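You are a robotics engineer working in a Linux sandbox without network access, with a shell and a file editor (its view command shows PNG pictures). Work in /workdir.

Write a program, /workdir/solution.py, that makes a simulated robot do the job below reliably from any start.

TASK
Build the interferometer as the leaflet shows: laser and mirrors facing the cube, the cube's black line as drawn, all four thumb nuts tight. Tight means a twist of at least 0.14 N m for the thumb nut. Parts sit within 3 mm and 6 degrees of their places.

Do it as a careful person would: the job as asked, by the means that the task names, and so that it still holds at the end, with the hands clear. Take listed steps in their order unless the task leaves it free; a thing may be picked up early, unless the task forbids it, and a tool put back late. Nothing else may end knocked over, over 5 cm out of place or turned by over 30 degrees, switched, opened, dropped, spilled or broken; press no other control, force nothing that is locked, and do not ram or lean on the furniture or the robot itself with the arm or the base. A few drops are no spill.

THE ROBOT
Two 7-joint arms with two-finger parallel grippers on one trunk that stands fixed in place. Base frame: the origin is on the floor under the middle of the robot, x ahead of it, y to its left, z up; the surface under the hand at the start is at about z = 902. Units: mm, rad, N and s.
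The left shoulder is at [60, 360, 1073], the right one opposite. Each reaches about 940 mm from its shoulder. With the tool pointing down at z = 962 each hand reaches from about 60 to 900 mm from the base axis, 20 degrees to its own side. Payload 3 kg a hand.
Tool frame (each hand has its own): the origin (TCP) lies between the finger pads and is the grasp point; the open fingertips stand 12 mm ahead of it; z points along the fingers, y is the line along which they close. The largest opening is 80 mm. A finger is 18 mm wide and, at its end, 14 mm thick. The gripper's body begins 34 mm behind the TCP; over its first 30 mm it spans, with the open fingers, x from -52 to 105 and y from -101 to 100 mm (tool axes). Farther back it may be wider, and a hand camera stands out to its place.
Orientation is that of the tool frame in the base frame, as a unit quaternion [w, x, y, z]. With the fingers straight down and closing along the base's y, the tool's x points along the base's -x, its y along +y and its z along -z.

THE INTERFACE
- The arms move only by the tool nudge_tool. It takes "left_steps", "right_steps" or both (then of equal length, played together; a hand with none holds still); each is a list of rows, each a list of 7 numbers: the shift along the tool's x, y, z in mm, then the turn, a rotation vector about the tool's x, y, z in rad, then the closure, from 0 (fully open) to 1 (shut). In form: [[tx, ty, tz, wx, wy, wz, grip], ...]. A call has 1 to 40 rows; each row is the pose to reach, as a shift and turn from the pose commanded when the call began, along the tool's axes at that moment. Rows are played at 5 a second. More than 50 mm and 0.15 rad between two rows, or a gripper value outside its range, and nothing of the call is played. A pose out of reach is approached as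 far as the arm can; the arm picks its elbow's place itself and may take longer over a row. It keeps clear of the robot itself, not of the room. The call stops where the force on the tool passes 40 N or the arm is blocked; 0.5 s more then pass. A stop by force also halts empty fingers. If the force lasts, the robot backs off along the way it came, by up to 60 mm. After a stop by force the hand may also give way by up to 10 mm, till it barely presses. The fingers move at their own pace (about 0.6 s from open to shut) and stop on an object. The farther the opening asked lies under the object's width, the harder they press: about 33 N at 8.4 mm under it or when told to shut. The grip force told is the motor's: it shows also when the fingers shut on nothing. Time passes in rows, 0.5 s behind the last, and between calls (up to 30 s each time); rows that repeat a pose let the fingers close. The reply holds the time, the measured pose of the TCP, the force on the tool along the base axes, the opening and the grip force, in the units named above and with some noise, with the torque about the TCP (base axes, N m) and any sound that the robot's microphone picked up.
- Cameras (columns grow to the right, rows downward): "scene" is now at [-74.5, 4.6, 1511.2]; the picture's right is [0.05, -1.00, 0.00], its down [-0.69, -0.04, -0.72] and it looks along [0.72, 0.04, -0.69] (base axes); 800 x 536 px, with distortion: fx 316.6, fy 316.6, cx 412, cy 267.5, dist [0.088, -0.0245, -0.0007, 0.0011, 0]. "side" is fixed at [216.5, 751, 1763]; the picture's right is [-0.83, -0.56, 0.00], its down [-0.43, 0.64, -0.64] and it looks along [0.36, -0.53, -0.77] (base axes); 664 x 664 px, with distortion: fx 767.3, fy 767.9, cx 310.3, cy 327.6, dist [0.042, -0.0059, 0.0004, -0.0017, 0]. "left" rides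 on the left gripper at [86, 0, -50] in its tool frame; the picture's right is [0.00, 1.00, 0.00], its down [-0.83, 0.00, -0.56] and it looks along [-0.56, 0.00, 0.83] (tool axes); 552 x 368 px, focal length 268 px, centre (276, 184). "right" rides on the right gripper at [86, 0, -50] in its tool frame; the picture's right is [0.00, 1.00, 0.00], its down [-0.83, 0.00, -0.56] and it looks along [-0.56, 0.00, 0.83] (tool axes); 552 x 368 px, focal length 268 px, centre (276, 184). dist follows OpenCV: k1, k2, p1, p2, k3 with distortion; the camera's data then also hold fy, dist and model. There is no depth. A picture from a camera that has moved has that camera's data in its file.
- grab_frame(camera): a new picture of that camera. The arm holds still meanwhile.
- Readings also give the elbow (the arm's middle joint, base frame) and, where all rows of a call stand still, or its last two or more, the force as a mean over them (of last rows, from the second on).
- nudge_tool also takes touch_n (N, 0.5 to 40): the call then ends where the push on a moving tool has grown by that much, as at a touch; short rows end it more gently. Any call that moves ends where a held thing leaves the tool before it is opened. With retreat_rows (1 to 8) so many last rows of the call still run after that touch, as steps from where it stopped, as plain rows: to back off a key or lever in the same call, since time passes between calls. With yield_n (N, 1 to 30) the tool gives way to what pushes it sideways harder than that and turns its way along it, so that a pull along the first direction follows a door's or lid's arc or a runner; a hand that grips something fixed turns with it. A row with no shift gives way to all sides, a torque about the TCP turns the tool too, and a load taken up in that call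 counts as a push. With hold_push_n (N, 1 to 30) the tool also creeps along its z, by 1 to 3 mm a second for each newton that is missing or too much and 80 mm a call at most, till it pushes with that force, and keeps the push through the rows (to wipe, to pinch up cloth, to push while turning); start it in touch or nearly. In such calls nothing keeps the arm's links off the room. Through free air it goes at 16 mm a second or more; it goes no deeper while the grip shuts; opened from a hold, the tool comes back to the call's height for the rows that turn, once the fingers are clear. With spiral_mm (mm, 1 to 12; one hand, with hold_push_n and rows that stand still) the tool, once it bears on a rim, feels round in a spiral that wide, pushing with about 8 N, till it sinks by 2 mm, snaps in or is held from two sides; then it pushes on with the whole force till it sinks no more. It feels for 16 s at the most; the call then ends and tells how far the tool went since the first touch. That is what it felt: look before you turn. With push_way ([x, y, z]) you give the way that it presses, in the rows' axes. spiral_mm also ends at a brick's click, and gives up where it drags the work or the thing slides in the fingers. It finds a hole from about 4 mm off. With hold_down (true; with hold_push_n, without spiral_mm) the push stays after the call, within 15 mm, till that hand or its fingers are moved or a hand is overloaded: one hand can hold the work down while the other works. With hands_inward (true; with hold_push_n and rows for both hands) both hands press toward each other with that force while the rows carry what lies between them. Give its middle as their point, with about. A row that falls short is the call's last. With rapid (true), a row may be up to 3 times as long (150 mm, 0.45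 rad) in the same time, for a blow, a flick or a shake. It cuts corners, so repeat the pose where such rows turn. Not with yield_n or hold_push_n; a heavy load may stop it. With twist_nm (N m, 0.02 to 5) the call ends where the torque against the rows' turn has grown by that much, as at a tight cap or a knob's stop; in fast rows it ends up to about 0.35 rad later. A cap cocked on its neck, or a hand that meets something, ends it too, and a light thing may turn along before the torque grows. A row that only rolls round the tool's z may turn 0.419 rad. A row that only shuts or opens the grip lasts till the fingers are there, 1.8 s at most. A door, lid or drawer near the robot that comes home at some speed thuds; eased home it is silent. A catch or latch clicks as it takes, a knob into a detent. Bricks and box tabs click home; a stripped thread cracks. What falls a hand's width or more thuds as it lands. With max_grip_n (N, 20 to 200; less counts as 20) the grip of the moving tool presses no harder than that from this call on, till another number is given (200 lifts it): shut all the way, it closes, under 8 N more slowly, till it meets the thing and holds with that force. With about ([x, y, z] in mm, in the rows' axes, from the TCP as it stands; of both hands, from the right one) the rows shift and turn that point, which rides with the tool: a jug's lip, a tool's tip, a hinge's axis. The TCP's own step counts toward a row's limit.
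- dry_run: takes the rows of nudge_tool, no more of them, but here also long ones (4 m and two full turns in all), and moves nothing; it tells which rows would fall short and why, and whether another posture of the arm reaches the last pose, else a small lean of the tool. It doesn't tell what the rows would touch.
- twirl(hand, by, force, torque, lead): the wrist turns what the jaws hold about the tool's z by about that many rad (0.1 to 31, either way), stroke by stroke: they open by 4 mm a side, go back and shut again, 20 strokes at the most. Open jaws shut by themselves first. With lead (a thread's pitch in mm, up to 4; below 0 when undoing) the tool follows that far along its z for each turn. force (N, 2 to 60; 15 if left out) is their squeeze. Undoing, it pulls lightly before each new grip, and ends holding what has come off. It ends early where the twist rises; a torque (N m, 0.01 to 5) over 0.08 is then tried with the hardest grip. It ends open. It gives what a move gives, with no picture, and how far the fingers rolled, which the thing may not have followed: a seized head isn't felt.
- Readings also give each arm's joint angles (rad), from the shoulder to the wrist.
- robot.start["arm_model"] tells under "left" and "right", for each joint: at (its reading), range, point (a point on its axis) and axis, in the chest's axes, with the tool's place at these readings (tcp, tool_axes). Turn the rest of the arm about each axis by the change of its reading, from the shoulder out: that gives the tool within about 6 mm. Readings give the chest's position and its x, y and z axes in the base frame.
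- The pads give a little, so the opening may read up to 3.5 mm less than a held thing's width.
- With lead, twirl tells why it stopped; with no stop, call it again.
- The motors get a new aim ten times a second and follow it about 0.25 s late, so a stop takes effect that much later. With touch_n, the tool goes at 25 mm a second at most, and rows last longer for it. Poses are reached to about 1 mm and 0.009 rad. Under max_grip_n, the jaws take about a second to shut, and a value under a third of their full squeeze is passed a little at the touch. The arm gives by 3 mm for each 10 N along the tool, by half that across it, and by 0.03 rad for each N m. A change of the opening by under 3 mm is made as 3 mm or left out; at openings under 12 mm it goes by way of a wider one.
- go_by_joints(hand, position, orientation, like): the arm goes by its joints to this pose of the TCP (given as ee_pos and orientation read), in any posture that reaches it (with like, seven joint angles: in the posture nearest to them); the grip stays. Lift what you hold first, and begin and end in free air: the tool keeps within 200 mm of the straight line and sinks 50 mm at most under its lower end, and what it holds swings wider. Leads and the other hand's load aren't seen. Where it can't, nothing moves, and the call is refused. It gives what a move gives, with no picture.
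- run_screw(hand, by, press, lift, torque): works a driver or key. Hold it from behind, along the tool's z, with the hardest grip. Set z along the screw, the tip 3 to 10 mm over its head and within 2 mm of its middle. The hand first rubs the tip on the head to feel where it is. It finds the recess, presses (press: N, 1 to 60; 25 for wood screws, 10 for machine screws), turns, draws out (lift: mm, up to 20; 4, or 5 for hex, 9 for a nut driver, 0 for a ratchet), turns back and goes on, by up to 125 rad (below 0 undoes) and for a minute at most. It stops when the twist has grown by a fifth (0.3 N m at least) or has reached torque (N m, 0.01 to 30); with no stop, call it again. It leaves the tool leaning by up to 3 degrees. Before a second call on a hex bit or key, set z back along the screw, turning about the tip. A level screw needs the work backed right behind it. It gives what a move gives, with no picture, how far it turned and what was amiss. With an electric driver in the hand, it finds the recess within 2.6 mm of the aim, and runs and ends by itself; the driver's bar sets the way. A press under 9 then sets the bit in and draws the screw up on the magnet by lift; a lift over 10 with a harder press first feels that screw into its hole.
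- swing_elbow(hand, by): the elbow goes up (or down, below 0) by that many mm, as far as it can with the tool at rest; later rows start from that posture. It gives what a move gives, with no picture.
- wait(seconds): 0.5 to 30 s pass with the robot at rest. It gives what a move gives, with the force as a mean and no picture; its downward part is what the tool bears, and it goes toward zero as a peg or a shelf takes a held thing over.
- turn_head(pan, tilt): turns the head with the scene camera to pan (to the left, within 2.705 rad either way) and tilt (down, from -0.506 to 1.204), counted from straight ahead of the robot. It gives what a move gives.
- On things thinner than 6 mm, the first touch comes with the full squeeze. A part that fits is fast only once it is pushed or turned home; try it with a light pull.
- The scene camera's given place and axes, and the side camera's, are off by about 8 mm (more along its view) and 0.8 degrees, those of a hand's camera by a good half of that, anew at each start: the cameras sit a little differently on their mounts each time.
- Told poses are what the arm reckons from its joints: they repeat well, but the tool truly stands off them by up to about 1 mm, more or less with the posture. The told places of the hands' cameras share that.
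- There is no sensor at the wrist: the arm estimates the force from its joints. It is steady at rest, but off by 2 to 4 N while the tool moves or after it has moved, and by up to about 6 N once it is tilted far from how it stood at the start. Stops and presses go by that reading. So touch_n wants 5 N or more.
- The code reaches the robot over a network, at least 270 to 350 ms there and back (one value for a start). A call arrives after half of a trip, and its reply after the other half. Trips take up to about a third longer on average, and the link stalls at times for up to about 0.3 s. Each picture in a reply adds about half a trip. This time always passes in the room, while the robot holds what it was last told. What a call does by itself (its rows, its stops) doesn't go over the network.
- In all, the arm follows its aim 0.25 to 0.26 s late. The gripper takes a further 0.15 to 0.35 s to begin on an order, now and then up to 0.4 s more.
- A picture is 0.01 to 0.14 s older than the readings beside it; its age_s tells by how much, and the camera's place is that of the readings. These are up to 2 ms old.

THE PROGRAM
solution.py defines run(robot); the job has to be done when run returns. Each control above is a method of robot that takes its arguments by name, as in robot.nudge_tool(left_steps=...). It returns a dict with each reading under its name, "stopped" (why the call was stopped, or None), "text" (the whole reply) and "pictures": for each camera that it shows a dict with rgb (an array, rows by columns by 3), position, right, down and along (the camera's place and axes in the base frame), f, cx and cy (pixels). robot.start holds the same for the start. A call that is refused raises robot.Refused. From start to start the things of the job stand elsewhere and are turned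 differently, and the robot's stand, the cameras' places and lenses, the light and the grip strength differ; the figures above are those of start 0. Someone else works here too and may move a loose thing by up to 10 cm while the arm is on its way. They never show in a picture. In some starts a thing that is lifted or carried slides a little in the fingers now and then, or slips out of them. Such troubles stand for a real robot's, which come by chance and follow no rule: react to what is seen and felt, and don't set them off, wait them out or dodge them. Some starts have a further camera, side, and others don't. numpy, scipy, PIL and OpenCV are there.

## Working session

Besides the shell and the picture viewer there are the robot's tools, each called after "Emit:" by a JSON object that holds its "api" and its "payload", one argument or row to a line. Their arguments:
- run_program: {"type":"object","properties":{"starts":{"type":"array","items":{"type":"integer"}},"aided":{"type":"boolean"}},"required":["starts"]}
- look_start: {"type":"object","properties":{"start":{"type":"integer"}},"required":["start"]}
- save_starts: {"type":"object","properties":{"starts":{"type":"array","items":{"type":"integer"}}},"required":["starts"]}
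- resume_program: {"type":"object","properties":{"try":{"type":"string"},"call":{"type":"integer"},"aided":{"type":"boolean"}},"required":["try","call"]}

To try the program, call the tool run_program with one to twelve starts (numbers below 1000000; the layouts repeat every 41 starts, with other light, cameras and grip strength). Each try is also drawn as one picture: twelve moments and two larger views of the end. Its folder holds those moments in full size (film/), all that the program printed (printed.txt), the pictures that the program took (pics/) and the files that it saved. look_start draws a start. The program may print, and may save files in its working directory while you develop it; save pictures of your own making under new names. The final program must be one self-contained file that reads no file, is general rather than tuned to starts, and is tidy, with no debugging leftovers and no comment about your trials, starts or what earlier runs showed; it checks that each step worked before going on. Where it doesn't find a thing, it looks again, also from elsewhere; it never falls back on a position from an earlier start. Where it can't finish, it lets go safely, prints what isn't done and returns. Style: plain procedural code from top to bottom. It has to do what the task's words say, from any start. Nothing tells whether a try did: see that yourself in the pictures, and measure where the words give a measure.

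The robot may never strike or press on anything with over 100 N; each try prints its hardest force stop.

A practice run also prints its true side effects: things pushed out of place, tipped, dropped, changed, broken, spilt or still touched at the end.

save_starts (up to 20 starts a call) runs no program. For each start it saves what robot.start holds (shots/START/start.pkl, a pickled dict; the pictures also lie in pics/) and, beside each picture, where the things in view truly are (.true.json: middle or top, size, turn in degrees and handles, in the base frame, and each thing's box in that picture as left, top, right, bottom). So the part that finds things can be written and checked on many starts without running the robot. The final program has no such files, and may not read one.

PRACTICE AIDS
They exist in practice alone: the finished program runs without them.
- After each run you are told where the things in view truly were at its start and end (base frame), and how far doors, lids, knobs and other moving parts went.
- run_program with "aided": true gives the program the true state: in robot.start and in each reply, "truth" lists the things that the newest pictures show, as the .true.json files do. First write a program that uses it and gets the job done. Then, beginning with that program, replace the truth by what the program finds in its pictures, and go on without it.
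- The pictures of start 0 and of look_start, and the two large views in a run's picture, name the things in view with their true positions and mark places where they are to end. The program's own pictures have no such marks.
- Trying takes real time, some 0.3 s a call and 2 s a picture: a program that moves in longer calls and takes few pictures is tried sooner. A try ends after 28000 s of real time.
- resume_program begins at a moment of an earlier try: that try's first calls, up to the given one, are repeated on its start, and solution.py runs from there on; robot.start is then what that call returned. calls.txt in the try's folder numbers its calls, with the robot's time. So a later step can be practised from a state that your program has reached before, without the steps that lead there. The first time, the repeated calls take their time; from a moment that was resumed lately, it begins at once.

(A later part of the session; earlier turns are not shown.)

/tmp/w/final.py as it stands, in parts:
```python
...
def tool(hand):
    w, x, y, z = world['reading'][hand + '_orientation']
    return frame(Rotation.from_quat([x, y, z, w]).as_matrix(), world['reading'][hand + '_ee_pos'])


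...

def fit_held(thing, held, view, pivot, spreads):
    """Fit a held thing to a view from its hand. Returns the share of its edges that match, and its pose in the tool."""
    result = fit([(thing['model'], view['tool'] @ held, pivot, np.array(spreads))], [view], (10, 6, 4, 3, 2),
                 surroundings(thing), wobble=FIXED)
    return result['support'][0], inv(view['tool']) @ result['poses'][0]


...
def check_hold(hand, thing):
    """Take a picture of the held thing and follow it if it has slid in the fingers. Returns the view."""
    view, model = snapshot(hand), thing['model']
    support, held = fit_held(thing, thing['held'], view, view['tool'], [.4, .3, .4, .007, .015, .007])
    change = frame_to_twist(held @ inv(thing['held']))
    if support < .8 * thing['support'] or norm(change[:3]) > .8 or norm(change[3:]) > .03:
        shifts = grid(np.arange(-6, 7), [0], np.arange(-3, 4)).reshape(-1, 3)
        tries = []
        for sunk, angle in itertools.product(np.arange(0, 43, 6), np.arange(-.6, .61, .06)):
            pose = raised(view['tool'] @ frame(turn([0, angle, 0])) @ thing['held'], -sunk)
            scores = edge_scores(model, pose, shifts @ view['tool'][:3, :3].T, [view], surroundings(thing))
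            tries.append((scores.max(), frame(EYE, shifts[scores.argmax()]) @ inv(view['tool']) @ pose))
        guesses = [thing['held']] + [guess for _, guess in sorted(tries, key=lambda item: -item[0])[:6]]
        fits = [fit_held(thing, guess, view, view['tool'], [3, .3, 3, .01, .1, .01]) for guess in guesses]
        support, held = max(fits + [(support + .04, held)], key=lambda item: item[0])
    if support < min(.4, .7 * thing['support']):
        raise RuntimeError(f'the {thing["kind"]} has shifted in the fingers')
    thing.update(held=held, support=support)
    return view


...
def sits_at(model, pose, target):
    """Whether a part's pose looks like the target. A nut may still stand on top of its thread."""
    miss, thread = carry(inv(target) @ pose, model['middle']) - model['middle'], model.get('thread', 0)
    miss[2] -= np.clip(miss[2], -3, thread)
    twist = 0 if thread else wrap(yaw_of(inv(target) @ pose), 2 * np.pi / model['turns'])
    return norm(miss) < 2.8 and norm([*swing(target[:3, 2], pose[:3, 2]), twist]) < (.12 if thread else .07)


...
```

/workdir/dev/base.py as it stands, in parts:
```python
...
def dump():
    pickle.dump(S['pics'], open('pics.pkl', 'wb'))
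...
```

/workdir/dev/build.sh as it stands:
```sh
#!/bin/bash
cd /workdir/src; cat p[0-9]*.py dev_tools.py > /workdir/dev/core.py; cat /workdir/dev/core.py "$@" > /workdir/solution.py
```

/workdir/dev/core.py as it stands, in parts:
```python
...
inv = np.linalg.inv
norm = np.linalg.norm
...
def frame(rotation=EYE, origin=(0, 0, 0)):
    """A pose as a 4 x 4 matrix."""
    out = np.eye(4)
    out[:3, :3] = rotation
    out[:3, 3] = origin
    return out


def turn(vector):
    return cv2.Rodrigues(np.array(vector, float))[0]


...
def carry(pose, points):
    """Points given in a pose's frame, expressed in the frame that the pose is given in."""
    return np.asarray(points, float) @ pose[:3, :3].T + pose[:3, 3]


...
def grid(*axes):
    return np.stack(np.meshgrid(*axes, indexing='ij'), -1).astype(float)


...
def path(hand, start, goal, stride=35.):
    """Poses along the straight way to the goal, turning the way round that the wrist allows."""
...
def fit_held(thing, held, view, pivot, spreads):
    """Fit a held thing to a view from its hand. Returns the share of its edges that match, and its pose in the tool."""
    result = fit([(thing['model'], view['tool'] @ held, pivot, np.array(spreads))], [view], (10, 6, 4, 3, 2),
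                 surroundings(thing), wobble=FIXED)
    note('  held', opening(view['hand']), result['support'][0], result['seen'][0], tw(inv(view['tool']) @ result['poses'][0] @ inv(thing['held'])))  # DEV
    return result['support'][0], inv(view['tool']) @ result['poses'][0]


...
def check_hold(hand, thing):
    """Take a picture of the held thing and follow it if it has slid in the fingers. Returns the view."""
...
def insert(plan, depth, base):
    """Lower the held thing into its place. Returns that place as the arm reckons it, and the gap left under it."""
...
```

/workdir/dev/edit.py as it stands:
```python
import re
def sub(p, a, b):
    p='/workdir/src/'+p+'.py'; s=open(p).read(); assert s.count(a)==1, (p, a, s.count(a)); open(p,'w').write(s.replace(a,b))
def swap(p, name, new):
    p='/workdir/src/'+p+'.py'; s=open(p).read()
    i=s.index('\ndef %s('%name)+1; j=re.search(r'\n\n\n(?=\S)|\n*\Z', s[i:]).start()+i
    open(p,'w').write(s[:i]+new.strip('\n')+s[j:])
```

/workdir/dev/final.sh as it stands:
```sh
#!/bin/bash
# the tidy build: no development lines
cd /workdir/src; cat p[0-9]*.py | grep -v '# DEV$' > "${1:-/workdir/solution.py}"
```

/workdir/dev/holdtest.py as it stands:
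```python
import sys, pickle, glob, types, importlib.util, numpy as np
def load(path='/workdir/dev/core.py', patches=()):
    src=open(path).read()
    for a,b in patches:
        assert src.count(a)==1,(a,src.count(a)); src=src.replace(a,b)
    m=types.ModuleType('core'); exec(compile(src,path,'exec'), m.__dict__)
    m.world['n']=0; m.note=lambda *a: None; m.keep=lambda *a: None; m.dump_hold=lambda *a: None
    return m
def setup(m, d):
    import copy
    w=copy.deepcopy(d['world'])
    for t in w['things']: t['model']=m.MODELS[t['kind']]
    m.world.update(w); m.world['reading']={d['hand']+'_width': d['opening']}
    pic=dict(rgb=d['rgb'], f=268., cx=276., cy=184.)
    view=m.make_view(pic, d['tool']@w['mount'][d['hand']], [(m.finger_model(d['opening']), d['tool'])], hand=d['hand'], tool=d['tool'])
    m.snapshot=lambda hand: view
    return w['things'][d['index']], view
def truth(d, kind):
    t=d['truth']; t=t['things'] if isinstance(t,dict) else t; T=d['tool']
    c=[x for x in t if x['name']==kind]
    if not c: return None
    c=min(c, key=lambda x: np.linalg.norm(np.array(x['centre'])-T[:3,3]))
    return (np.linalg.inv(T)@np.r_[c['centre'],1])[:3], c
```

```bash
cd /tmp/w; cat > t9.py <<'E'
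import sys; sys.path.insert(0,'/workdir/dev')
from holdtest import *
import collections
np.set_printoptions(precision=1, suppress=True, linewidth=200)
m=load()
log=[]
orig=m.fit_held
def spy(thing, held, view, pivot, spreads):
    r=orig(thing,held,view,pivot,spreads); log.append((r[0],r[1])); return r
m.fit_held=spy
out=[]
for run in sorted(glob.glob('/workdir/runs/03[56]_*')):
    for f in sorted(glob.glob(run+'/h*_check.pkl')):
        d=pickle.load(open(f,'rb')); thing,view=setup(m,d); H=thing['held'].copy(); s0=thing['support']
        tr=truth(d,thing['kind'])
        if tr is None: continue
        log.clear()
        try: m.check_hold(d['hand'],thing)
        except RuntimeError as e: print(e)
        if len(log)>1:
            out.append(dict(f=f,kind=thing['kind'],H=H,tool=d['tool'],fits=list(log),truth=tr[0],tilt=tr[1]['tilt'],mid=thing['model']['middle'],s0=s0))
pickle.dump(out,open('slides.pkl','wb'))
for o in out:
    print(o['f'][14:],o['kind'],'prior err',m.carry(o['H'],o['mid'])-o['truth'], 's0 %.2f'%o['s0'])
    for s,h in o['fits']:
        sh=o['tool'][:3,:3]@(h@m.inv(o['H']))[:3,3]
        print('     %.2f'%s,'horiz %.1f'%np.linalg.norm(sh[:2]),'down %.1f'%-sh[2],'err',m.carry(h,o['mid'])-o['truth'],'tilt %.0f/%d'%(np.degrees(np.arccos((o['tool']@h)[2,2])),o['tilt']))
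E
python3 t9.py
```

```text
035_start64/h0339_check.pkl mirror cell prior err [-5.64  0.17 10.7 ] s0 0.79
     0.47 horiz 0.1 down -0.0 err [-5.75  0.18 10.63] tilt 0/7
     0.48 horiz 1.0 down -1.3 err [-4.78  0.05  9.48] tilt 1/7
     0.67 horiz 3.2 down -3.9 err [-2.7  -0.23  7.08] tilt 2/7
     0.56 horiz 0.6 down -3.3 err [-4.42  0.04  7.52] tilt 3/7
     0.67 horiz 3.1 down -3.8 err [-2.79 -0.23  7.16] tilt 2/7
     0.58 horiz 5.7 down -3.6 err [-1.82 -0.25  7.39] tilt 5/7
     0.54 horiz 3.2 down -3.2 err [-5.3   0.11  7.49] tilt 7/7
     0.50 horiz 6.5 down 8.8 err [-6.33 -0.25 18.51] tilt 14/7
035_start64/h0347_check.pkl mirror cell prior err [-4.14  0.26  9.22] s0 0.70
     0.55 horiz 0.2 down 0.1 err [-3.64  0.42  9.33] tilt 1/11
     0.59 horiz 1.4 down -1.6 err [-2.38  0.36  7.84] tilt 1/11
     0.59 horiz 1.5 down -1.7 err [-2.32  0.35  7.78] tilt 1/11
     0.51 horiz 2.8 down -2.1 err [-1.58  0.29  7.48] tilt 1/11
     0.51 horiz 5.2 down -2.9 err [-0.28  0.27  7.  ] tilt 4/11
     0.57 horiz 0.7 down -2.5 err [-2.76  0.38  6.73] tilt 5/11
     0.42 horiz 5.4 down 3.8 err [-2.94  0.28 13.24] tilt 8/11
     0.40 horiz 4.1 down 2.8 err [-3.15  0.32 12.29] tilt 6/11
035_start64/h0360_check.pkl mirror cell prior err [-4.16  0.47  8.94] s0 0.68
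     0.47 horiz 0.1 down 0.0 err [-4.18  0.32  8.98] tilt 1/12
     0.59 horiz 1.0 down -1.2 err [-3.24  0.28  7.84] tilt 1/12
     0.61 horiz 1.1 down -1.3 err [-3.13  0.28  7.74] tilt 1/12
     0.62 horiz 1.3 down -1.6 err [-2.93  0.27  7.51] tilt 1/12
     0.51 horiz 1.0 down -2.8 err [-3.22  0.31  6.06] tilt 3/12
     0.53 horiz 4.5 down -2.2 err [-1.35  0.23  7.15] tilt 5/12
     0.51 horiz 2.5 down -2.6 err [-3.8   0.36  6.05] tilt 6/12
     0.51 horiz 1.5 down 6.6 err [-6.28  0.27 15.3 ] tilt 7/12
035_start64/h0426_check.pkl mirror cell prior err [-6.55  0.86 14.44] s0 0.78
     0.47 horiz 0.1 down -0.0 err [-6.56  0.88 14.4 ] tilt 0/11
     0.42 horiz 0.5 down -1.6 err [-5.6   0.76 13.01] tilt 0/11
     0.61 horiz 1.0 down 19.6 err [-14.86   1.47  31.86] tilt 11/11
     0.67 horiz 0.3 down 20.1 err [-15.49   1.52  32.35] tilt 11/11
     0.49 horiz 0.1 down 5.5 err [-9.19  1.19 19.43] tilt 3/11
     0.51 horiz 4.8 down 2.2 err [-5.53  0.37 16.51] tilt 7/11
     0.52 horiz 4.3 down 2.4 err [-5.86  0.38 16.7 ] tilt 6/11
     0.58 horiz 5.1 down 13.2 err [-6.08  0.42 27.81] tilt 4/11
035_start64/h0439_check.pkl mirror cell prior err [-6.86  0.3  13.55] s0 0.66
     0.50 horiz 0.2 down 0.0 err [-6.48  0.52 13.65] tilt 0/17
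     0.44 horiz 0.2 down -0.2 err [-6.45  0.54 13.46] tilt 1/17
     0.60 horiz 2.6 down 12.2 err [-11.01   0.39  24.89] tilt 9/17
     0.55 horiz 1.4 down -2.8 err [-5.6   0.63 10.78] tilt 4/17
     0.41 horiz 3.1 down -2.2 err [-4.24  0.27 11.94] tilt 2/17
     0.61 horiz 6.1 down 9.9 err [-8.34  0.38 22.96] tilt 11/17
     0.60 horiz 6.2 down 9.8 err [-8.24  0.37 22.89] tilt 11/17
     0.43 horiz 1.4 down -4.5 err [-3.79  0.34  9.59] tilt 1/17
036_start59/h0171_check.pkl mirror cell prior err [-2.58  0.04  0.88] s0 0.85
     0.67 horiz 0.1 down 0.1 err [-2.6   0.06  1.01] tilt 0/1
     0.75 horiz 0.5 down 0.5 err [-2.99  0.05  1.27] tilt 1/1
     0.51 horiz 2.6 down -3.0 err [-2.63  0.05 -2.47] tilt 7/1
     0.71 horiz 2.5 down 2.1 err [-4.77 -0.13  2.59] tilt 2/1
     0.75 horiz 0.5 down 0.5 err [-2.99  0.05  1.27] tilt 1/1
     0.56 horiz 2.9 down -2.7 err [-2.87  0.07 -2.28] tilt 7/1
     0.71 horiz 2.6 down 2.2 err [-4.9  -0.17  2.68] tilt 2/1
     0.66 horiz 4.2 down 3.9 err [-3.76 -0.02  3.87] tilt 11/1
036_start59/h0508_check.pkl lens cell prior err [-1.23  0.38  0.56] s0 0.67
     0.51 horiz 0.2 down 0.0 err [-1.48  0.45  0.6 ] tilt 0/0
     0.55 horiz 0.9 down 0.6 err [-2.06  0.44  1.16] tilt 0/0
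     0.60 horiz 1.3 down 0.9 err [-2.37  0.44  1.45] tilt 1/0
     0.57 horiz 2.0 down 1.3 err [-2.92  0.37  1.91] tilt 1/0
     0.57 horiz 2.0 down 1.3 err [-2.91  0.39  1.91] tilt 1/0
     0.51 horiz 0.4 down 0.2 err [-1.64  0.45  0.74] tilt 0/0
     0.62 horiz 1.7 down 1.1 err [-2.65  0.4   1.69] tilt 1/0
     0.43 horiz 1.6 down 45.7 err [-7.79  0.23 43.82] tilt 28/0
036_start64/h0077_check.pkl cell mount prior err [-1.91  0.54  2.8 ] s0 0.43
     0.62 horiz 0.4 down -1.3 err [-2.37  0.55  1.4 ] tilt 1/0
     0.64 horiz 0.3 down -1.6 err [-2.12  0.55  1.39] tilt 0/0
     0.64 horiz 0.2 down -1.7 err [-2.01  0.53  1.25] tilt 0/0
     0.67 horiz 0.4 down -1.6 err [-2.2   0.56  1.53] tilt 0/0
     0.62 horiz 0.1 down -1.9 err [-1.83  0.51  0.99] tilt 0/0
     0.53 horiz 1.7 down -1.0 err [-3.08  0.75  2.77] tilt 2/0
     0.55 horiz 4.2 down -0.3 err [-4.47  0.76  5.56] tilt 6/0
     0.62 horiz 0.1 down -1.9 err [-1.85  0.5   1.  ] tilt 0/0
036_start70/h0187_check.pkl mirror cell prior err [-2.6   0.71  0.77] s0 0.93
     0.71 horiz 0.3 down 0.5 err [-2.69  0.76  1.29] tilt 1/1
     0.71 horiz 0.2 down 0.6 err [-2.76  0.76  1.35] tilt 1/1
     0.72 horiz 0.2 down 0.6 err [-2.81  0.76  1.39] tilt 1/1
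     0.60 horiz 3.4 down 39.1 err [-20.06   0.89  34.4 ] tilt 34/1
     0.59 horiz 4.3 down 41.1 err [-14.57   0.84  39.93] tilt 18/1
     0.60 horiz 3.7 down 40.0 err [-18.     0.87  36.89] tilt 27/1
     0.59 horiz 4.1 down 40.9 err [-15.6    0.85  39.22] tilt 20/1
     0.56 horiz 3.4 down 38.9 err [-20.37   0.9   33.84] tilt 36/1
036_start70/h0286_check.pkl splitter cube prior err [-0.63 -0.18 -0.78] s0 0.97
     0.67 horiz 0.1 down 0.2 err [-0.79 -0.25 -0.59] tilt 1/0
     0.76 horiz 0.7 down 0.7 err [-1.52 -0.24 -0.13] tilt 2/0
     0.67 horiz 5.6 down 3.7 err [-6.72 -0.28  2.94] tilt 4/0
     0.68 horiz 5.9 down 3.9 err [-7.02 -0.27  3.14] tilt 4/0
     0.68 horiz 1.8 down 1.4 err [-2.71 -0.36  0.6 ] tilt 2/0
     0.68 horiz 5.9 down 3.8 err [-6.94 -0.27  3.09] tilt 4/0
     0.68 horiz 5.9 down 3.8 err [-6.94 -0.27  3.08] tilt 4/0
     0.76 horiz 0.8 down 0.7 err [-1.63 -0.24 -0.06] tilt 2/0
036_start70/h0341_check.pkl laser head prior err [ 0.12 -0.81 -1.75] s0 0.74
     0.46 horiz 0.5 down 0.1 err [-0.49 -0.79 -1.57] tilt 1/0
     0.76 horiz 1.1 down 2.4 err [-1.02 -0.79 -0.03] tilt 1/0
     0.76 horiz 1.1 down 2.4 err [-1.03 -0.79 -0.02] tilt 1/0
     0.76 horiz 1.1 down 2.5 err [-1.03 -0.79 -0.01] tilt 1/0
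     0.76 horiz 1.1 down 2.4 err [-1.02 -0.79 -0.02] tilt 1/0
     0.76 horiz 1.1 down 2.4 err [-1.03 -0.79 -0.02] tilt 1/0
     0.76 horiz 1.1 down 2.4 err [-1.02 -0.78 -0.02] tilt 1/0
     0.58 horiz 0.7 down 5.5 err [-0.21 -0.74  1.01] tilt 6/0
036_start85/h0163_check.pkl thumb nut prior err [ 0.27 -0.84  0.93] s0 0.65
     0.51 horiz 0.1 down -0.1 err [ 0.05 -0.87  0.79] tilt 1/2
     0.70 horiz 1.1 down -1.0 err [ 1.13 -0.79 -0.22] tilt 2/2
     0.75 horiz 2.1 down 1.3 err [-1.87 -0.88  2.17] tilt 0/2
     0.75 horiz 1.3 down -0.1 err [-0.43 -0.86  1.04] tilt 4/2
     0.71 horiz 1.6 down -1.3 err [ 1.55 -0.8  -0.51] tilt 3/2
     0.73 horiz 1.9 down -1.5 err [ 1.79 -0.78 -0.74] tilt 3/2
     0.74 horiz 1.1 down -0.2 err [-0.22 -0.85  0.92] tilt 4/2
     0.76 horiz 2.4 down 1.5 err [-2.24 -0.87  2.38] tilt 1/2
036_start85/h0577_check.pkl lens cell prior err [-1.64  0.18 -0.01] s0 0.61
     0.58 horiz 0.5 down 0.1 err [-2.58  0.46  0.06] tilt 1/3
     0.64 horiz 0.7 down 0.1 err [-2.91  0.49  0.18] tilt 2/3
     0.64 horiz 1.0 down 0.2 err [-3.11  0.5   0.33] tilt 1/3
     0.53 horiz 0.4 down 2.9 err [-2.89  0.34  2.51] tilt 7/3
     0.55 horiz 1.6 down 2.7 err [-2.05  0.45  2.01] tilt 8/3
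     0.51 horiz 4.8 down -1.7 err [-4.8   0.43 -0.86] tilt 7/3
     0.64 horiz 0.5 down 0.0 err [-2.75  0.48  0.04] tilt 2/3
     0.63 horiz 1.4 down 3.3 err [-4.15  0.16  3.27] tilt 5/3
036_start86/h0432_check.pkl lens cell prior err [0.28 0.26 0.72] s0 0.62
     0.47 horiz 0.1 down 0.0 err [0.14 0.21 0.78] tilt 0/4
     0.50 horiz 1.2 down 0.5 err [-0.64  0.38  1.3 ] tilt 1/4
     0.59 horiz 1.3 down 0.4 err [-1.81  0.69  1.23] tilt 3/4
     0.51 horiz 5.1 down 2.3 err [-4.71  0.24  3.22] tilt 0/4
     0.55 horiz 3.9 down 1.7 err [-3.84  0.43  2.64] tilt 1/4
     0.58 horiz 3.1 down 44.2 err [-10.91   0.79  42.67] tilt 34/4
     0.59 horiz 0.7 down 0.2 err [-1.41  0.71  0.96] tilt 4/4
     0.48 horiz 1.7 down 3.3 err [-0.91  0.61  3.86] tilt 10/4
036_start87/h0357_check.pkl thumb nut prior err [-0.09 -0.83  1.43] s0 0.58
     0.44 horiz 0.2 down -0.1 err [-0.33 -0.82  1.22] tilt 0/3
     0.54 horiz 1.5 down 1.6 err [-1.95 -0.8   2.51] tilt 0/3
     0.67 horiz 4.2 down 3.2 err [-3.75 -0.66  3.63] tilt 6/3
     0.68 horiz 4.2 down 3.2 err [-3.74 -0.67  3.63] tilt 6/3
     0.65 horiz 3.6 down 2.5 err [-3.03 -0.69  3.09] tilt 5/3
     0.63 horiz 3.4 down 2.3 err [-2.86 -0.69  2.96] tilt 5/3
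     0.65 horiz 3.6 down 2.5 err [-3.01 -0.7   3.1 ] tilt 6/3
     0.66 horiz 4.0 down 3.0 err [-3.54 -0.67  3.46] tilt 5/3
036_start90/h0107_check.pkl thumb nut prior err [-0.69  0.47  1.62] s0 0.55
     0.40 horiz 0.2 down -0.0 err [-0.89  0.52  1.6 ] tilt 0/2
     0.57 horiz 2.1 down 1.2 err [-2.83  0.46  2.76] tilt 0/2
     0.72 horiz 2.1 down 0.1 err [-2.07  0.5   1.96] tilt 5/2
     0.72 horiz 2.0 down 0.1 err [-1.98  0.5   1.91] tilt 5/2
     0.60 horiz 2.2 down 1.2 err [-2.88  0.45  2.78] tilt 0/2
     0.52 horiz 0.5 down -0.7 err [-0.39  0.47  0.86] tilt 2/2
     0.57 horiz 2.5 down 1.4 err [-3.17  0.45  2.94] tilt 0/2
     0.47 horiz 2.5 down -1.9 err [ 1.36  0.48 -0.43] tilt 3/2
036_start90/h0126_check.pkl thumb nut prior err [-1.82  0.24  1.86] s0 0.82
     0.62 horiz 0.1 down 0.0 err [-1.84  0.29  1.91] tilt 0/2
     0.63 horiz 0.2 down -0.1 err [-1.58  0.28  1.81] tilt 1/2
     0.63 horiz 0.2 down -0.1 err [-1.58  0.28  1.81] tilt 1/2
     0.64 horiz 0.4 down -0.2 err [-1.34  0.28  1.72] tilt 1/2
     0.63 horiz 0.4 down -0.2 err [-1.32  0.29  1.68] tilt 1/2
     0.51 horiz 0.8 down 1.4 err [-3.29  0.17  2.91] tilt 5/2
     0.52 horiz 0.6 down 1.3 err [-3.07  0.2   2.8 ] tilt 5/2
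     0.50 horiz 0.8 down 1.4 err [-3.37  0.17  2.95] tilt 5/2
036_start90/h0281_check.pkl splitter cube prior err [-0.06 -0.14  2.18] s0 0.96
     0.70 horiz 0.1 down 0.0 err [-0.36 -0.16  2.18] tilt 0/0
     0.77 horiz 0.1 down 0.0 err [-0.45 -0.17  2.17] tilt 1/0
     0.77 horiz 0.1 down 0.0 err [-0.45 -0.17  2.17] tilt 1/0
     0.77 horiz 0.1 down 0.0 err [-0.48 -0.16  2.19] tilt 1/0
     0.63 horiz 4.9 down 2.7 err [-5.68 -0.19  4.81] tilt 3/0
     0.63 horiz 5.1 down 2.7 err [-5.78 -0.18  4.9 ] tilt 2/0
     0.47 horiz 6.7 down 11.4 err [ 0.57 -0.28 12.15] tilt 30/0
     0.74 horiz 0.1 down 0.0 err [-0.46 -0.16  2.19] tilt 1/0
036_start90/h0446_check.pkl thumb nut prior err [-0.4   0.06  2.04] s0 0.54
     0.39 horiz 0.2 down 0.0 err [-0.58  0.11  2.06] tilt 0/3
     0.60 horiz 2.2 down 1.1 err [-2.64  0.    3.06] tilt 0/3
     0.71 horiz 2.3 down 0.2 err [-2.09  0.13  2.48] tilt 4/3
     0.60 horiz 2.2 down 1.1 err [-2.7 -0.   3.1] tilt 0/3
     0.70 horiz 2.3 down 0.2 err [-2.11  0.12  2.5 ] tilt 4/3
     0.63 horiz 2.6 down 1.3 err [-3.07 -0.02  3.3 ] tilt 0/3
     0.60 horiz 2.2 down 1.1 err [-2.7 -0.   3.1] tilt 1/3
     0.63 horiz 2.6 down 1.3 err [-3.07 -0.03  3.3 ] tilt 1/3
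036_start91/h0107_check.pkl thumb nut prior err [-1.37  0.85 -0.11] s0 0.52
     0.40 horiz 0.2 down 0.0 err [-1.63  0.92 -0.1 ] tilt 0/2
     0.61 horiz 1.9 down 1.1 err [-3.35  1.03  0.91] tilt 1/2
     0.66 horiz 1.6 down -0.0 err [-2.42  1.21  0.1 ] tilt 4/2
     0.66 horiz 1.7 down 0.0 err [-2.52  1.21  0.16] tilt 4/2
     0.65 horiz 1.6 down -0.0 err [-2.42  1.21  0.1 ] tilt 4/2
     0.61 horiz 1.9 down 1.1 err [-3.36  1.03  0.92] tilt 1/2
     0.61 horiz 2.4 down 1.5 err [-3.88  1.04  1.23] tilt 1/2
     0.61 horiz 2.3 down 1.4 err [-3.77  1.05  1.17] tilt 1/2
036_start91/h0152_check.pkl mirror cell prior err [-3.14 -0.16  0.14] s0 0.58
     0.99 horiz 0.1 down -0.3 err [-2.5  -0.08 -0.09] tilt 2/2
     0.99 horiz 0.6 down 0.1 err [-2.82 -0.07  0.23] tilt 3/2
     0.99 horiz 0.7 down 0.2 err [-2.92 -0.07  0.3 ] tilt 3/2
     0.99 horiz 0.5 down 0.0 err [-2.76 -0.07  0.18] tilt 3/2
     0.99 horiz 0.9 down 0.3 err [-3.06 -0.08  0.4 ] tilt 3/2
     0.98 horiz 2.2 down -0.3 err [-3.5  -0.1  -0.26] tilt 6/2
     0.76 horiz 4.7 down -0.7 err [-4.6  -0.12 -0.79] tilt 10/2
     0.98 horiz 0.3 down 0.3 err [-2.45 -0.08  0.43] tilt 1/2
036_start91/h0328_check.pkl thumb nut prior err [-1.05  0.21 -2.36] s0 0.54
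     0.66 horiz 0.6 down 0.7 err [-0.46  0.36 -1.68] tilt 0/0
     0.62 horiz 0.7 down 1.8 err [-1.63  0.37 -0.56] tilt 1/0
     0.80 horiz 3.0 down 3.7 err [-3.72  0.49  1.16] tilt 3/0
     0.82 horiz 3.1 down 3.7 err [-3.8   0.49  1.21] tilt 3/0
     0.81 horiz 3.0 down 3.7 err [-3.73  0.48  1.17] tilt 3/0
     0.80 horiz 3.0 down 3.7 err [-3.73  0.48  1.17] tilt 3/0
     0.62 horiz 0.8 down 1.9 err [-1.73  0.36 -0.49] tilt 1/0
     0.82 horiz 3.1 down 3.7 err [-3.8   0.5   1.21] tilt 3/0
```

```bash
cd /tmp/w; cat > t10.py <<'E'
import sys; sys.path.insert(0,'/workdir/dev')
from holdtest import *
np.set_printoptions(precision=1, suppress=True, linewidth=200)
cases=pickle.load(open('slides.pkl','rb'))
OLD="""        fits = [fit_held(thing, guess, view, view['tool'], [3, .3, 3, .01, .1, .01]) for guess in guesses]
        support, held = max(fits + [(support + .04, held)], key=lambda item: item[0])
"""
def NEW(h,pen): return f"""        level = view['tool'] @ frame(turn([0, np.arctan2(view['tool'][2, 0], view['tool'][2, 2]), 0]))
        fits = [fit_held(thing, guess, view, level, [{h}, .3, 3, .01, .1, .01]) for guess in guesses]
        sideways = lambda held: norm((view['tool'][:3, :3] @ (held @ inv(thing['held']))[:3, 3])[:2])
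        support, held = max(fits + [(support + .04, held)], key=lambda item: item[0] - {pen} * sideways(item[1]))
"""
SH=("shifts = grid(np.arange(-6, 7), [0], np.arange(-3, 4)).reshape(-1, 3)","shifts = grid(np.arange(-2, 3), [0], np.arange(-3, 4)).reshape(-1, 3)")
NEG=("np.arange(0, 43, 6)","np.arange(-12, 43, 6)")
variants={'old':[], 'pen.04':[(OLD,NEW(3,.04))], 'h.5 pen.04':[(OLD,NEW(.5,.04))],'h.5 sh pen.04':[(OLD,NEW(.5,.04)),SH], 'h.3 pen.06 neg':[(OLD,NEW(.3,.06)),NEG]}
ms={k:load(patches=p) for k,p in variants.items()}
print(list(ms))
for o in cases:
    d=pickle.load(open(o['f'],'rb')); row=''
    for k,m in ms.items():
        thing,view=setup(m,d)
        try: m.check_hold(d['hand'],thing)
        except RuntimeError as e: row+='X'
        e=o['tool'][:3,:3]@(m.carry(thing['held'],o['mid'])-o['truth'])
        row+=' | %4.1f %5.1f %3.0f %.2f'%(np.linalg.norm(e[:2]),e[2],np.degrees(np.arccos((o['tool']@thing['held'])[2,2]))-o['tilt'],thing['support'])
    e=o['tool'][:3,:3]@(m.carry(o['H'],o['mid'])-o['truth'])
    print(o['f'][14:-10],o['kind'][:11].ljust(11),'%4.1f %5.1f'%(np.linalg.norm(e[:2]),e[2]),row)
E
python3 t10.py
```

```text
['old', 'pen.04', 'h.5 pen.04', 'h.5 sh pen.04', 'h.3 pen.06 neg']
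035_start64/h0339 mirror cell  4.3 -11.3  |  1.8  -7.4  -5 0.67 |  1.8  -7.4  -5 0.67 |  1.7  -7.3  -5 0.67 |  2.7  -8.6  -6 0.64 |  1.7  -2.3   2 0.77
035_start64/h0347 mirror cell  2.7  -9.7  |  1.1  -8.1 -10 0.59 |  2.2  -9.8 -10 0.59 |  2.2  -9.8 -10 0.59 |  2.2  -9.8 -10 0.59 |  2.2  -9.8 -10 0.59
035_start64/h0360 mirror cell  3.0  -9.4  |  2.0  -7.8 -11 0.62 |  2.0  -7.8 -11 0.62 |  2.3  -8.2 -11 0.59 |  2.3  -8.2 -11 0.59 |  0.3  -0.9  -5 0.61
035_start64/h0426 mirror cell  3.7 -15.4  |  9.1 -34.7  -0 0.67 |  9.1 -34.7  -0 0.67 |  9.1 -34.7  -0 0.66 |  9.1 -34.7  -0 0.66 |  0.5  -2.7   0 0.88
035_start64/h0439 mirror cell  3.6 -14.8  |  2.9 -24.3  -6 0.61 |  3.3 -14.8 -17 0.54 |  3.3 -14.8 -17 0.54 |  6.4 -29.5  -9 0.58 |  3.3 -14.8 -17 0.54
036_start59/h0171 mirror cell  2.4  -1.2  |  2.8  -1.7  -0 0.75 |  2.8  -1.7  -0 0.75 |  2.4  -1.4  -1 0.71 |  2.4  -1.4  -1 0.71 |  2.4  -1.4  -1 0.71
036_start59/h0508 lens cell    1.3  -0.5  |  2.7  -1.7   1 0.62 |  2.7  -1.7   1 0.62 |  1.6  -0.6   0 0.55 |  1.6  -0.6   0 0.55 |  1.6  -0.6   0 0.55
036_start64/h0077 cell mount   2.0  -2.8  |  2.3  -1.5   0 0.67 |  2.3  -1.5   0 0.67 |  2.4  -1.4   1 0.66 |  2.4  -1.4   1 0.66 |  2.4  -1.4   1 0.66
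036_start70/h0187 mirror cell  2.4  -1.4  |  2.4  -1.9  -0 0.75 |  2.4  -1.9  -0 0.75 |  2.4  -1.9  -0 0.75 |  2.4  -1.9  -0 0.75 |  2.4  -1.9  -0 0.75
036_start70/h0286 splitter cu  0.6   0.8  |  1.6   0.1   2 0.76 |  1.5   0.1   2 0.76 |  1.1   0.4   2 0.75 |  1.1   0.4   2 0.75 |  0.9   0.5   1 0.74
036_start70/h0341 laser head   0.8   1.8  |  1.3  -0.1   1 0.76 |  1.3  -0.1   1 0.76 |  1.3  -0.1   1 0.76 |  1.3  -0.1   1 0.76 |  1.3  -0.2   1 0.78
036_start85/h0163 thumb nut    0.9  -0.9  |  2.4  -2.4  -1 0.76 |  1.0  -1.0   2 0.75 |  0.9  -0.9   2 0.74 |  1.3  -1.4   2 0.78 |  0.9  -0.9   2 0.73
036_start85/h0577 lens cell    1.6   0.3  |  2.8   0.4  -1 0.64 |  2.8   0.4  -1 0.64 |  2.6   0.5  -1 0.64 |  2.6   0.5  -1 0.64 |  2.5   0.5  -1 0.64
036_start86/h0432 lens cell    0.4  -0.7  |  2.0  -1.2  -1 0.59 |  1.6  -0.9  -0 0.59 |  1.8  -1.1  -1 0.60 |  1.8  -1.1  -1 0.60 |  1.8  -1.1  -1 0.60
036_start87/h0357 thumb nut    0.9  -1.4  |  2.7  -4.5   3 0.68 |  2.7  -4.5   3 0.68 |  0.8  -1.0  -2 0.50 |  0.8  -1.0  -2 0.50 |  0.8  -0.9  -2 0.51
036_start90/h0107 thumb nut    0.8  -1.6  |  2.0  -1.9   3 0.72 |  2.0  -1.9   3 0.72 |  2.0  -2.0   3 0.73 |  2.0  -2.0   3 0.73 |  0.6  -1.0   3 0.63
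036_start90/h0126 thumb nut    1.8  -1.9  |  1.8  -1.9  -2 0.66 |  1.8  -1.9  -2 0.66 |  1.8  -1.9  -2 0.66 |  1.8  -1.9  -2 0.66 |  1.8  -1.9  -2 0.66
036_start90/h0281 splitter cu  0.2  -2.2  |  0.5  -2.2   1 0.77 |  0.5  -2.2   1 0.77 |  0.5  -2.2   1 0.77 |  0.5  -2.2   1 0.77 |  0.5  -2.1   1 0.77
036_start90/h0446 thumb nut    0.4  -2.0  |  2.1  -2.5   1 0.71 |  2.1  -2.5   1 0.71 |  1.9  -2.4   1 0.72 |  1.0  -1.9   2 0.70 |  1.9  -2.4   1 0.73
036_start91/h0107 thumb nut    1.6   0.1  |  2.7  -0.2   2 0.66 |  2.7  -0.2   2 0.66 |  2.3   0.0   2 0.64 |  2.3   0.0   2 0.64 |  2.2   0.1   2 0.65
036_start91/h0152 mirror cell  3.1  -0.2  |  2.5   0.0   0 1.03 |  2.5   0.0   0 1.03 |  2.5   0.0   0 1.03 |  2.5   0.0   0 1.03 |  2.5   0.0   0 1.03
036_start91/h0328 thumb nut    1.1   2.3  |  3.8  -1.3   3 0.82 |  3.8  -1.3   3 0.82 |  3.0  -0.8   3 0.81 |  3.0  -0.8   3 0.81 |  0.6   1.7   0 0.70
```

```bash
cd /tmp/w; cat > e2.py <<'E'
import sys; sys.path.insert(0,'/workdir/dev')
from edit import *
sub('p8', '''def fit_held(thing, held, view, pivot, spreads):
    """Fit a held thing to a view from its hand. Returns the share of its edges that match, and its pose in the tool."""
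''', '''def fit_held(thing, held, view, spreads):
    """Fit a held thing to a view from its hand. Returns the share of its edges that match, and its pose in the tool.

    The spreads count along and about the tool's axes, with its z turned to the vertical.
    """
    pivot = view['tool'] @ frame(turn([0, np.arctan2(view['tool'][2, 0], view['tool'][2, 2]), 0]))
''')
sub('p8', '''    level = view['tool'] @ frame(turn([0, np.arctan2(view['tool'][2, 0], view['tool'][2, 2]), 0]))
    thing['support'], thing['held'] = fit_held(thing, thing['held'], view, level, [''', '''    thing['support'], thing['held'] = fit_held(thing, thing['held'], view, [''')
sub('p8', "fit_held(thing, thing['held'], view, view['tool'], [.4", "fit_held(thing, thing['held'], view, [.4")
sub('p8', "np.arange(0, 43, 6)", "np.arange(-12, 43, 6)")
sub('p8', '''        fits = [fit_held(thing, guess, view, view['tool'], [3, .3, 3, .01, .1, .01]) for guess in guesses]
        support, held = max(fits + [(support + .04, held)], key=lambda item: item[0])
''', '''        fits = [fit_held(thing, guess, view, [.3, .3, 3, .01, .1, .01]) for guess in guesses] + [(support + .04, held)]
        sideways = [norm(view['tool'][:2, :3] @ (found @ inv(thing['held']))[:3, 3]) for _, found in fits]
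        support, held = fits[np.argmax([share - .06 * way for (share, _), way in zip(fits, sideways)])]
''')
sub('p8', "(.12 if thread else .07)", "(.12 if thread else .08)")
E
python3 e2.py; /workdir/dev/build.sh; /workdir/dev/final.sh /tmp/w/final.py; python3 /workdir/dev/lint.py /tmp/w/final.py
sed -i 's/^variants=.*/variants={"new":[]}/' t10.py; python3 t10.py
```

```text
unused top ['run']
['new']
035_start64/h0339 mirror cell  4.3 -11.3  |  1.7  -2.3   2 0.77
035_start64/h0347 mirror cell  2.7  -9.7  |  2.2  -9.8 -10 0.59
035_start64/h0360 mirror cell  3.0  -9.4  |  0.3  -0.9  -5 0.61
035_start64/h0426 mirror cell  3.7 -15.4  |  0.5  -2.7   0 0.88
035_start64/h0439 mirror cell  3.6 -14.8  |  3.3 -14.8 -17 0.54
036_start59/h0171 mirror cell  2.4  -1.2  |  2.4  -1.4  -1 0.71
036_start59/h0508 lens cell    1.3  -0.5  |  1.6  -0.6   0 0.55
036_start64/h0077 cell mount   2.0  -2.8  |  2.4  -1.4   1 0.66
036_start70/h0187 mirror cell  2.4  -1.4  |  2.4  -1.9  -0 0.75
036_start70/h0286 splitter cu  0.6   0.8  |  0.9   0.5   1 0.74
036_start70/h0341 laser head   0.8   1.8  |  1.3  -0.2   1 0.78
036_start85/h0163 thumb nut    0.9  -0.9  |  0.9  -0.9   2 0.73
036_start85/h0577 lens cell    1.6   0.3  |  2.5   0.5  -1 0.64
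036_start86/h0432 lens cell    0.4  -0.7  |  1.8  -1.1  -1 0.60
036_start87/h0357 thumb nut    0.9  -1.4  |  0.8  -0.9  -2 0.51
036_start90/h0107 thumb nut    0.8  -1.6  |  0.6  -1.0   3 0.63
036_start90/h0126 thumb nut    1.8  -1.9  |  1.8  -1.9  -2 0.66
036_start90/h0281 splitter cu  0.2  -2.2  |  0.5  -2.1   1 0.77
036_start90/h0446 thumb nut    0.4  -2.0  |  1.9  -2.4   1 0.73
036_start91/h0107 thumb nut    1.6   0.1  |  2.2   0.1   2 0.65
036_start91/h0152 mirror cell  3.1  -0.2  |  2.5   0.0   0 1.03
036_start91/h0328 thumb nut    1.1   2.3  |  0.6   1.7   0 0.70
```

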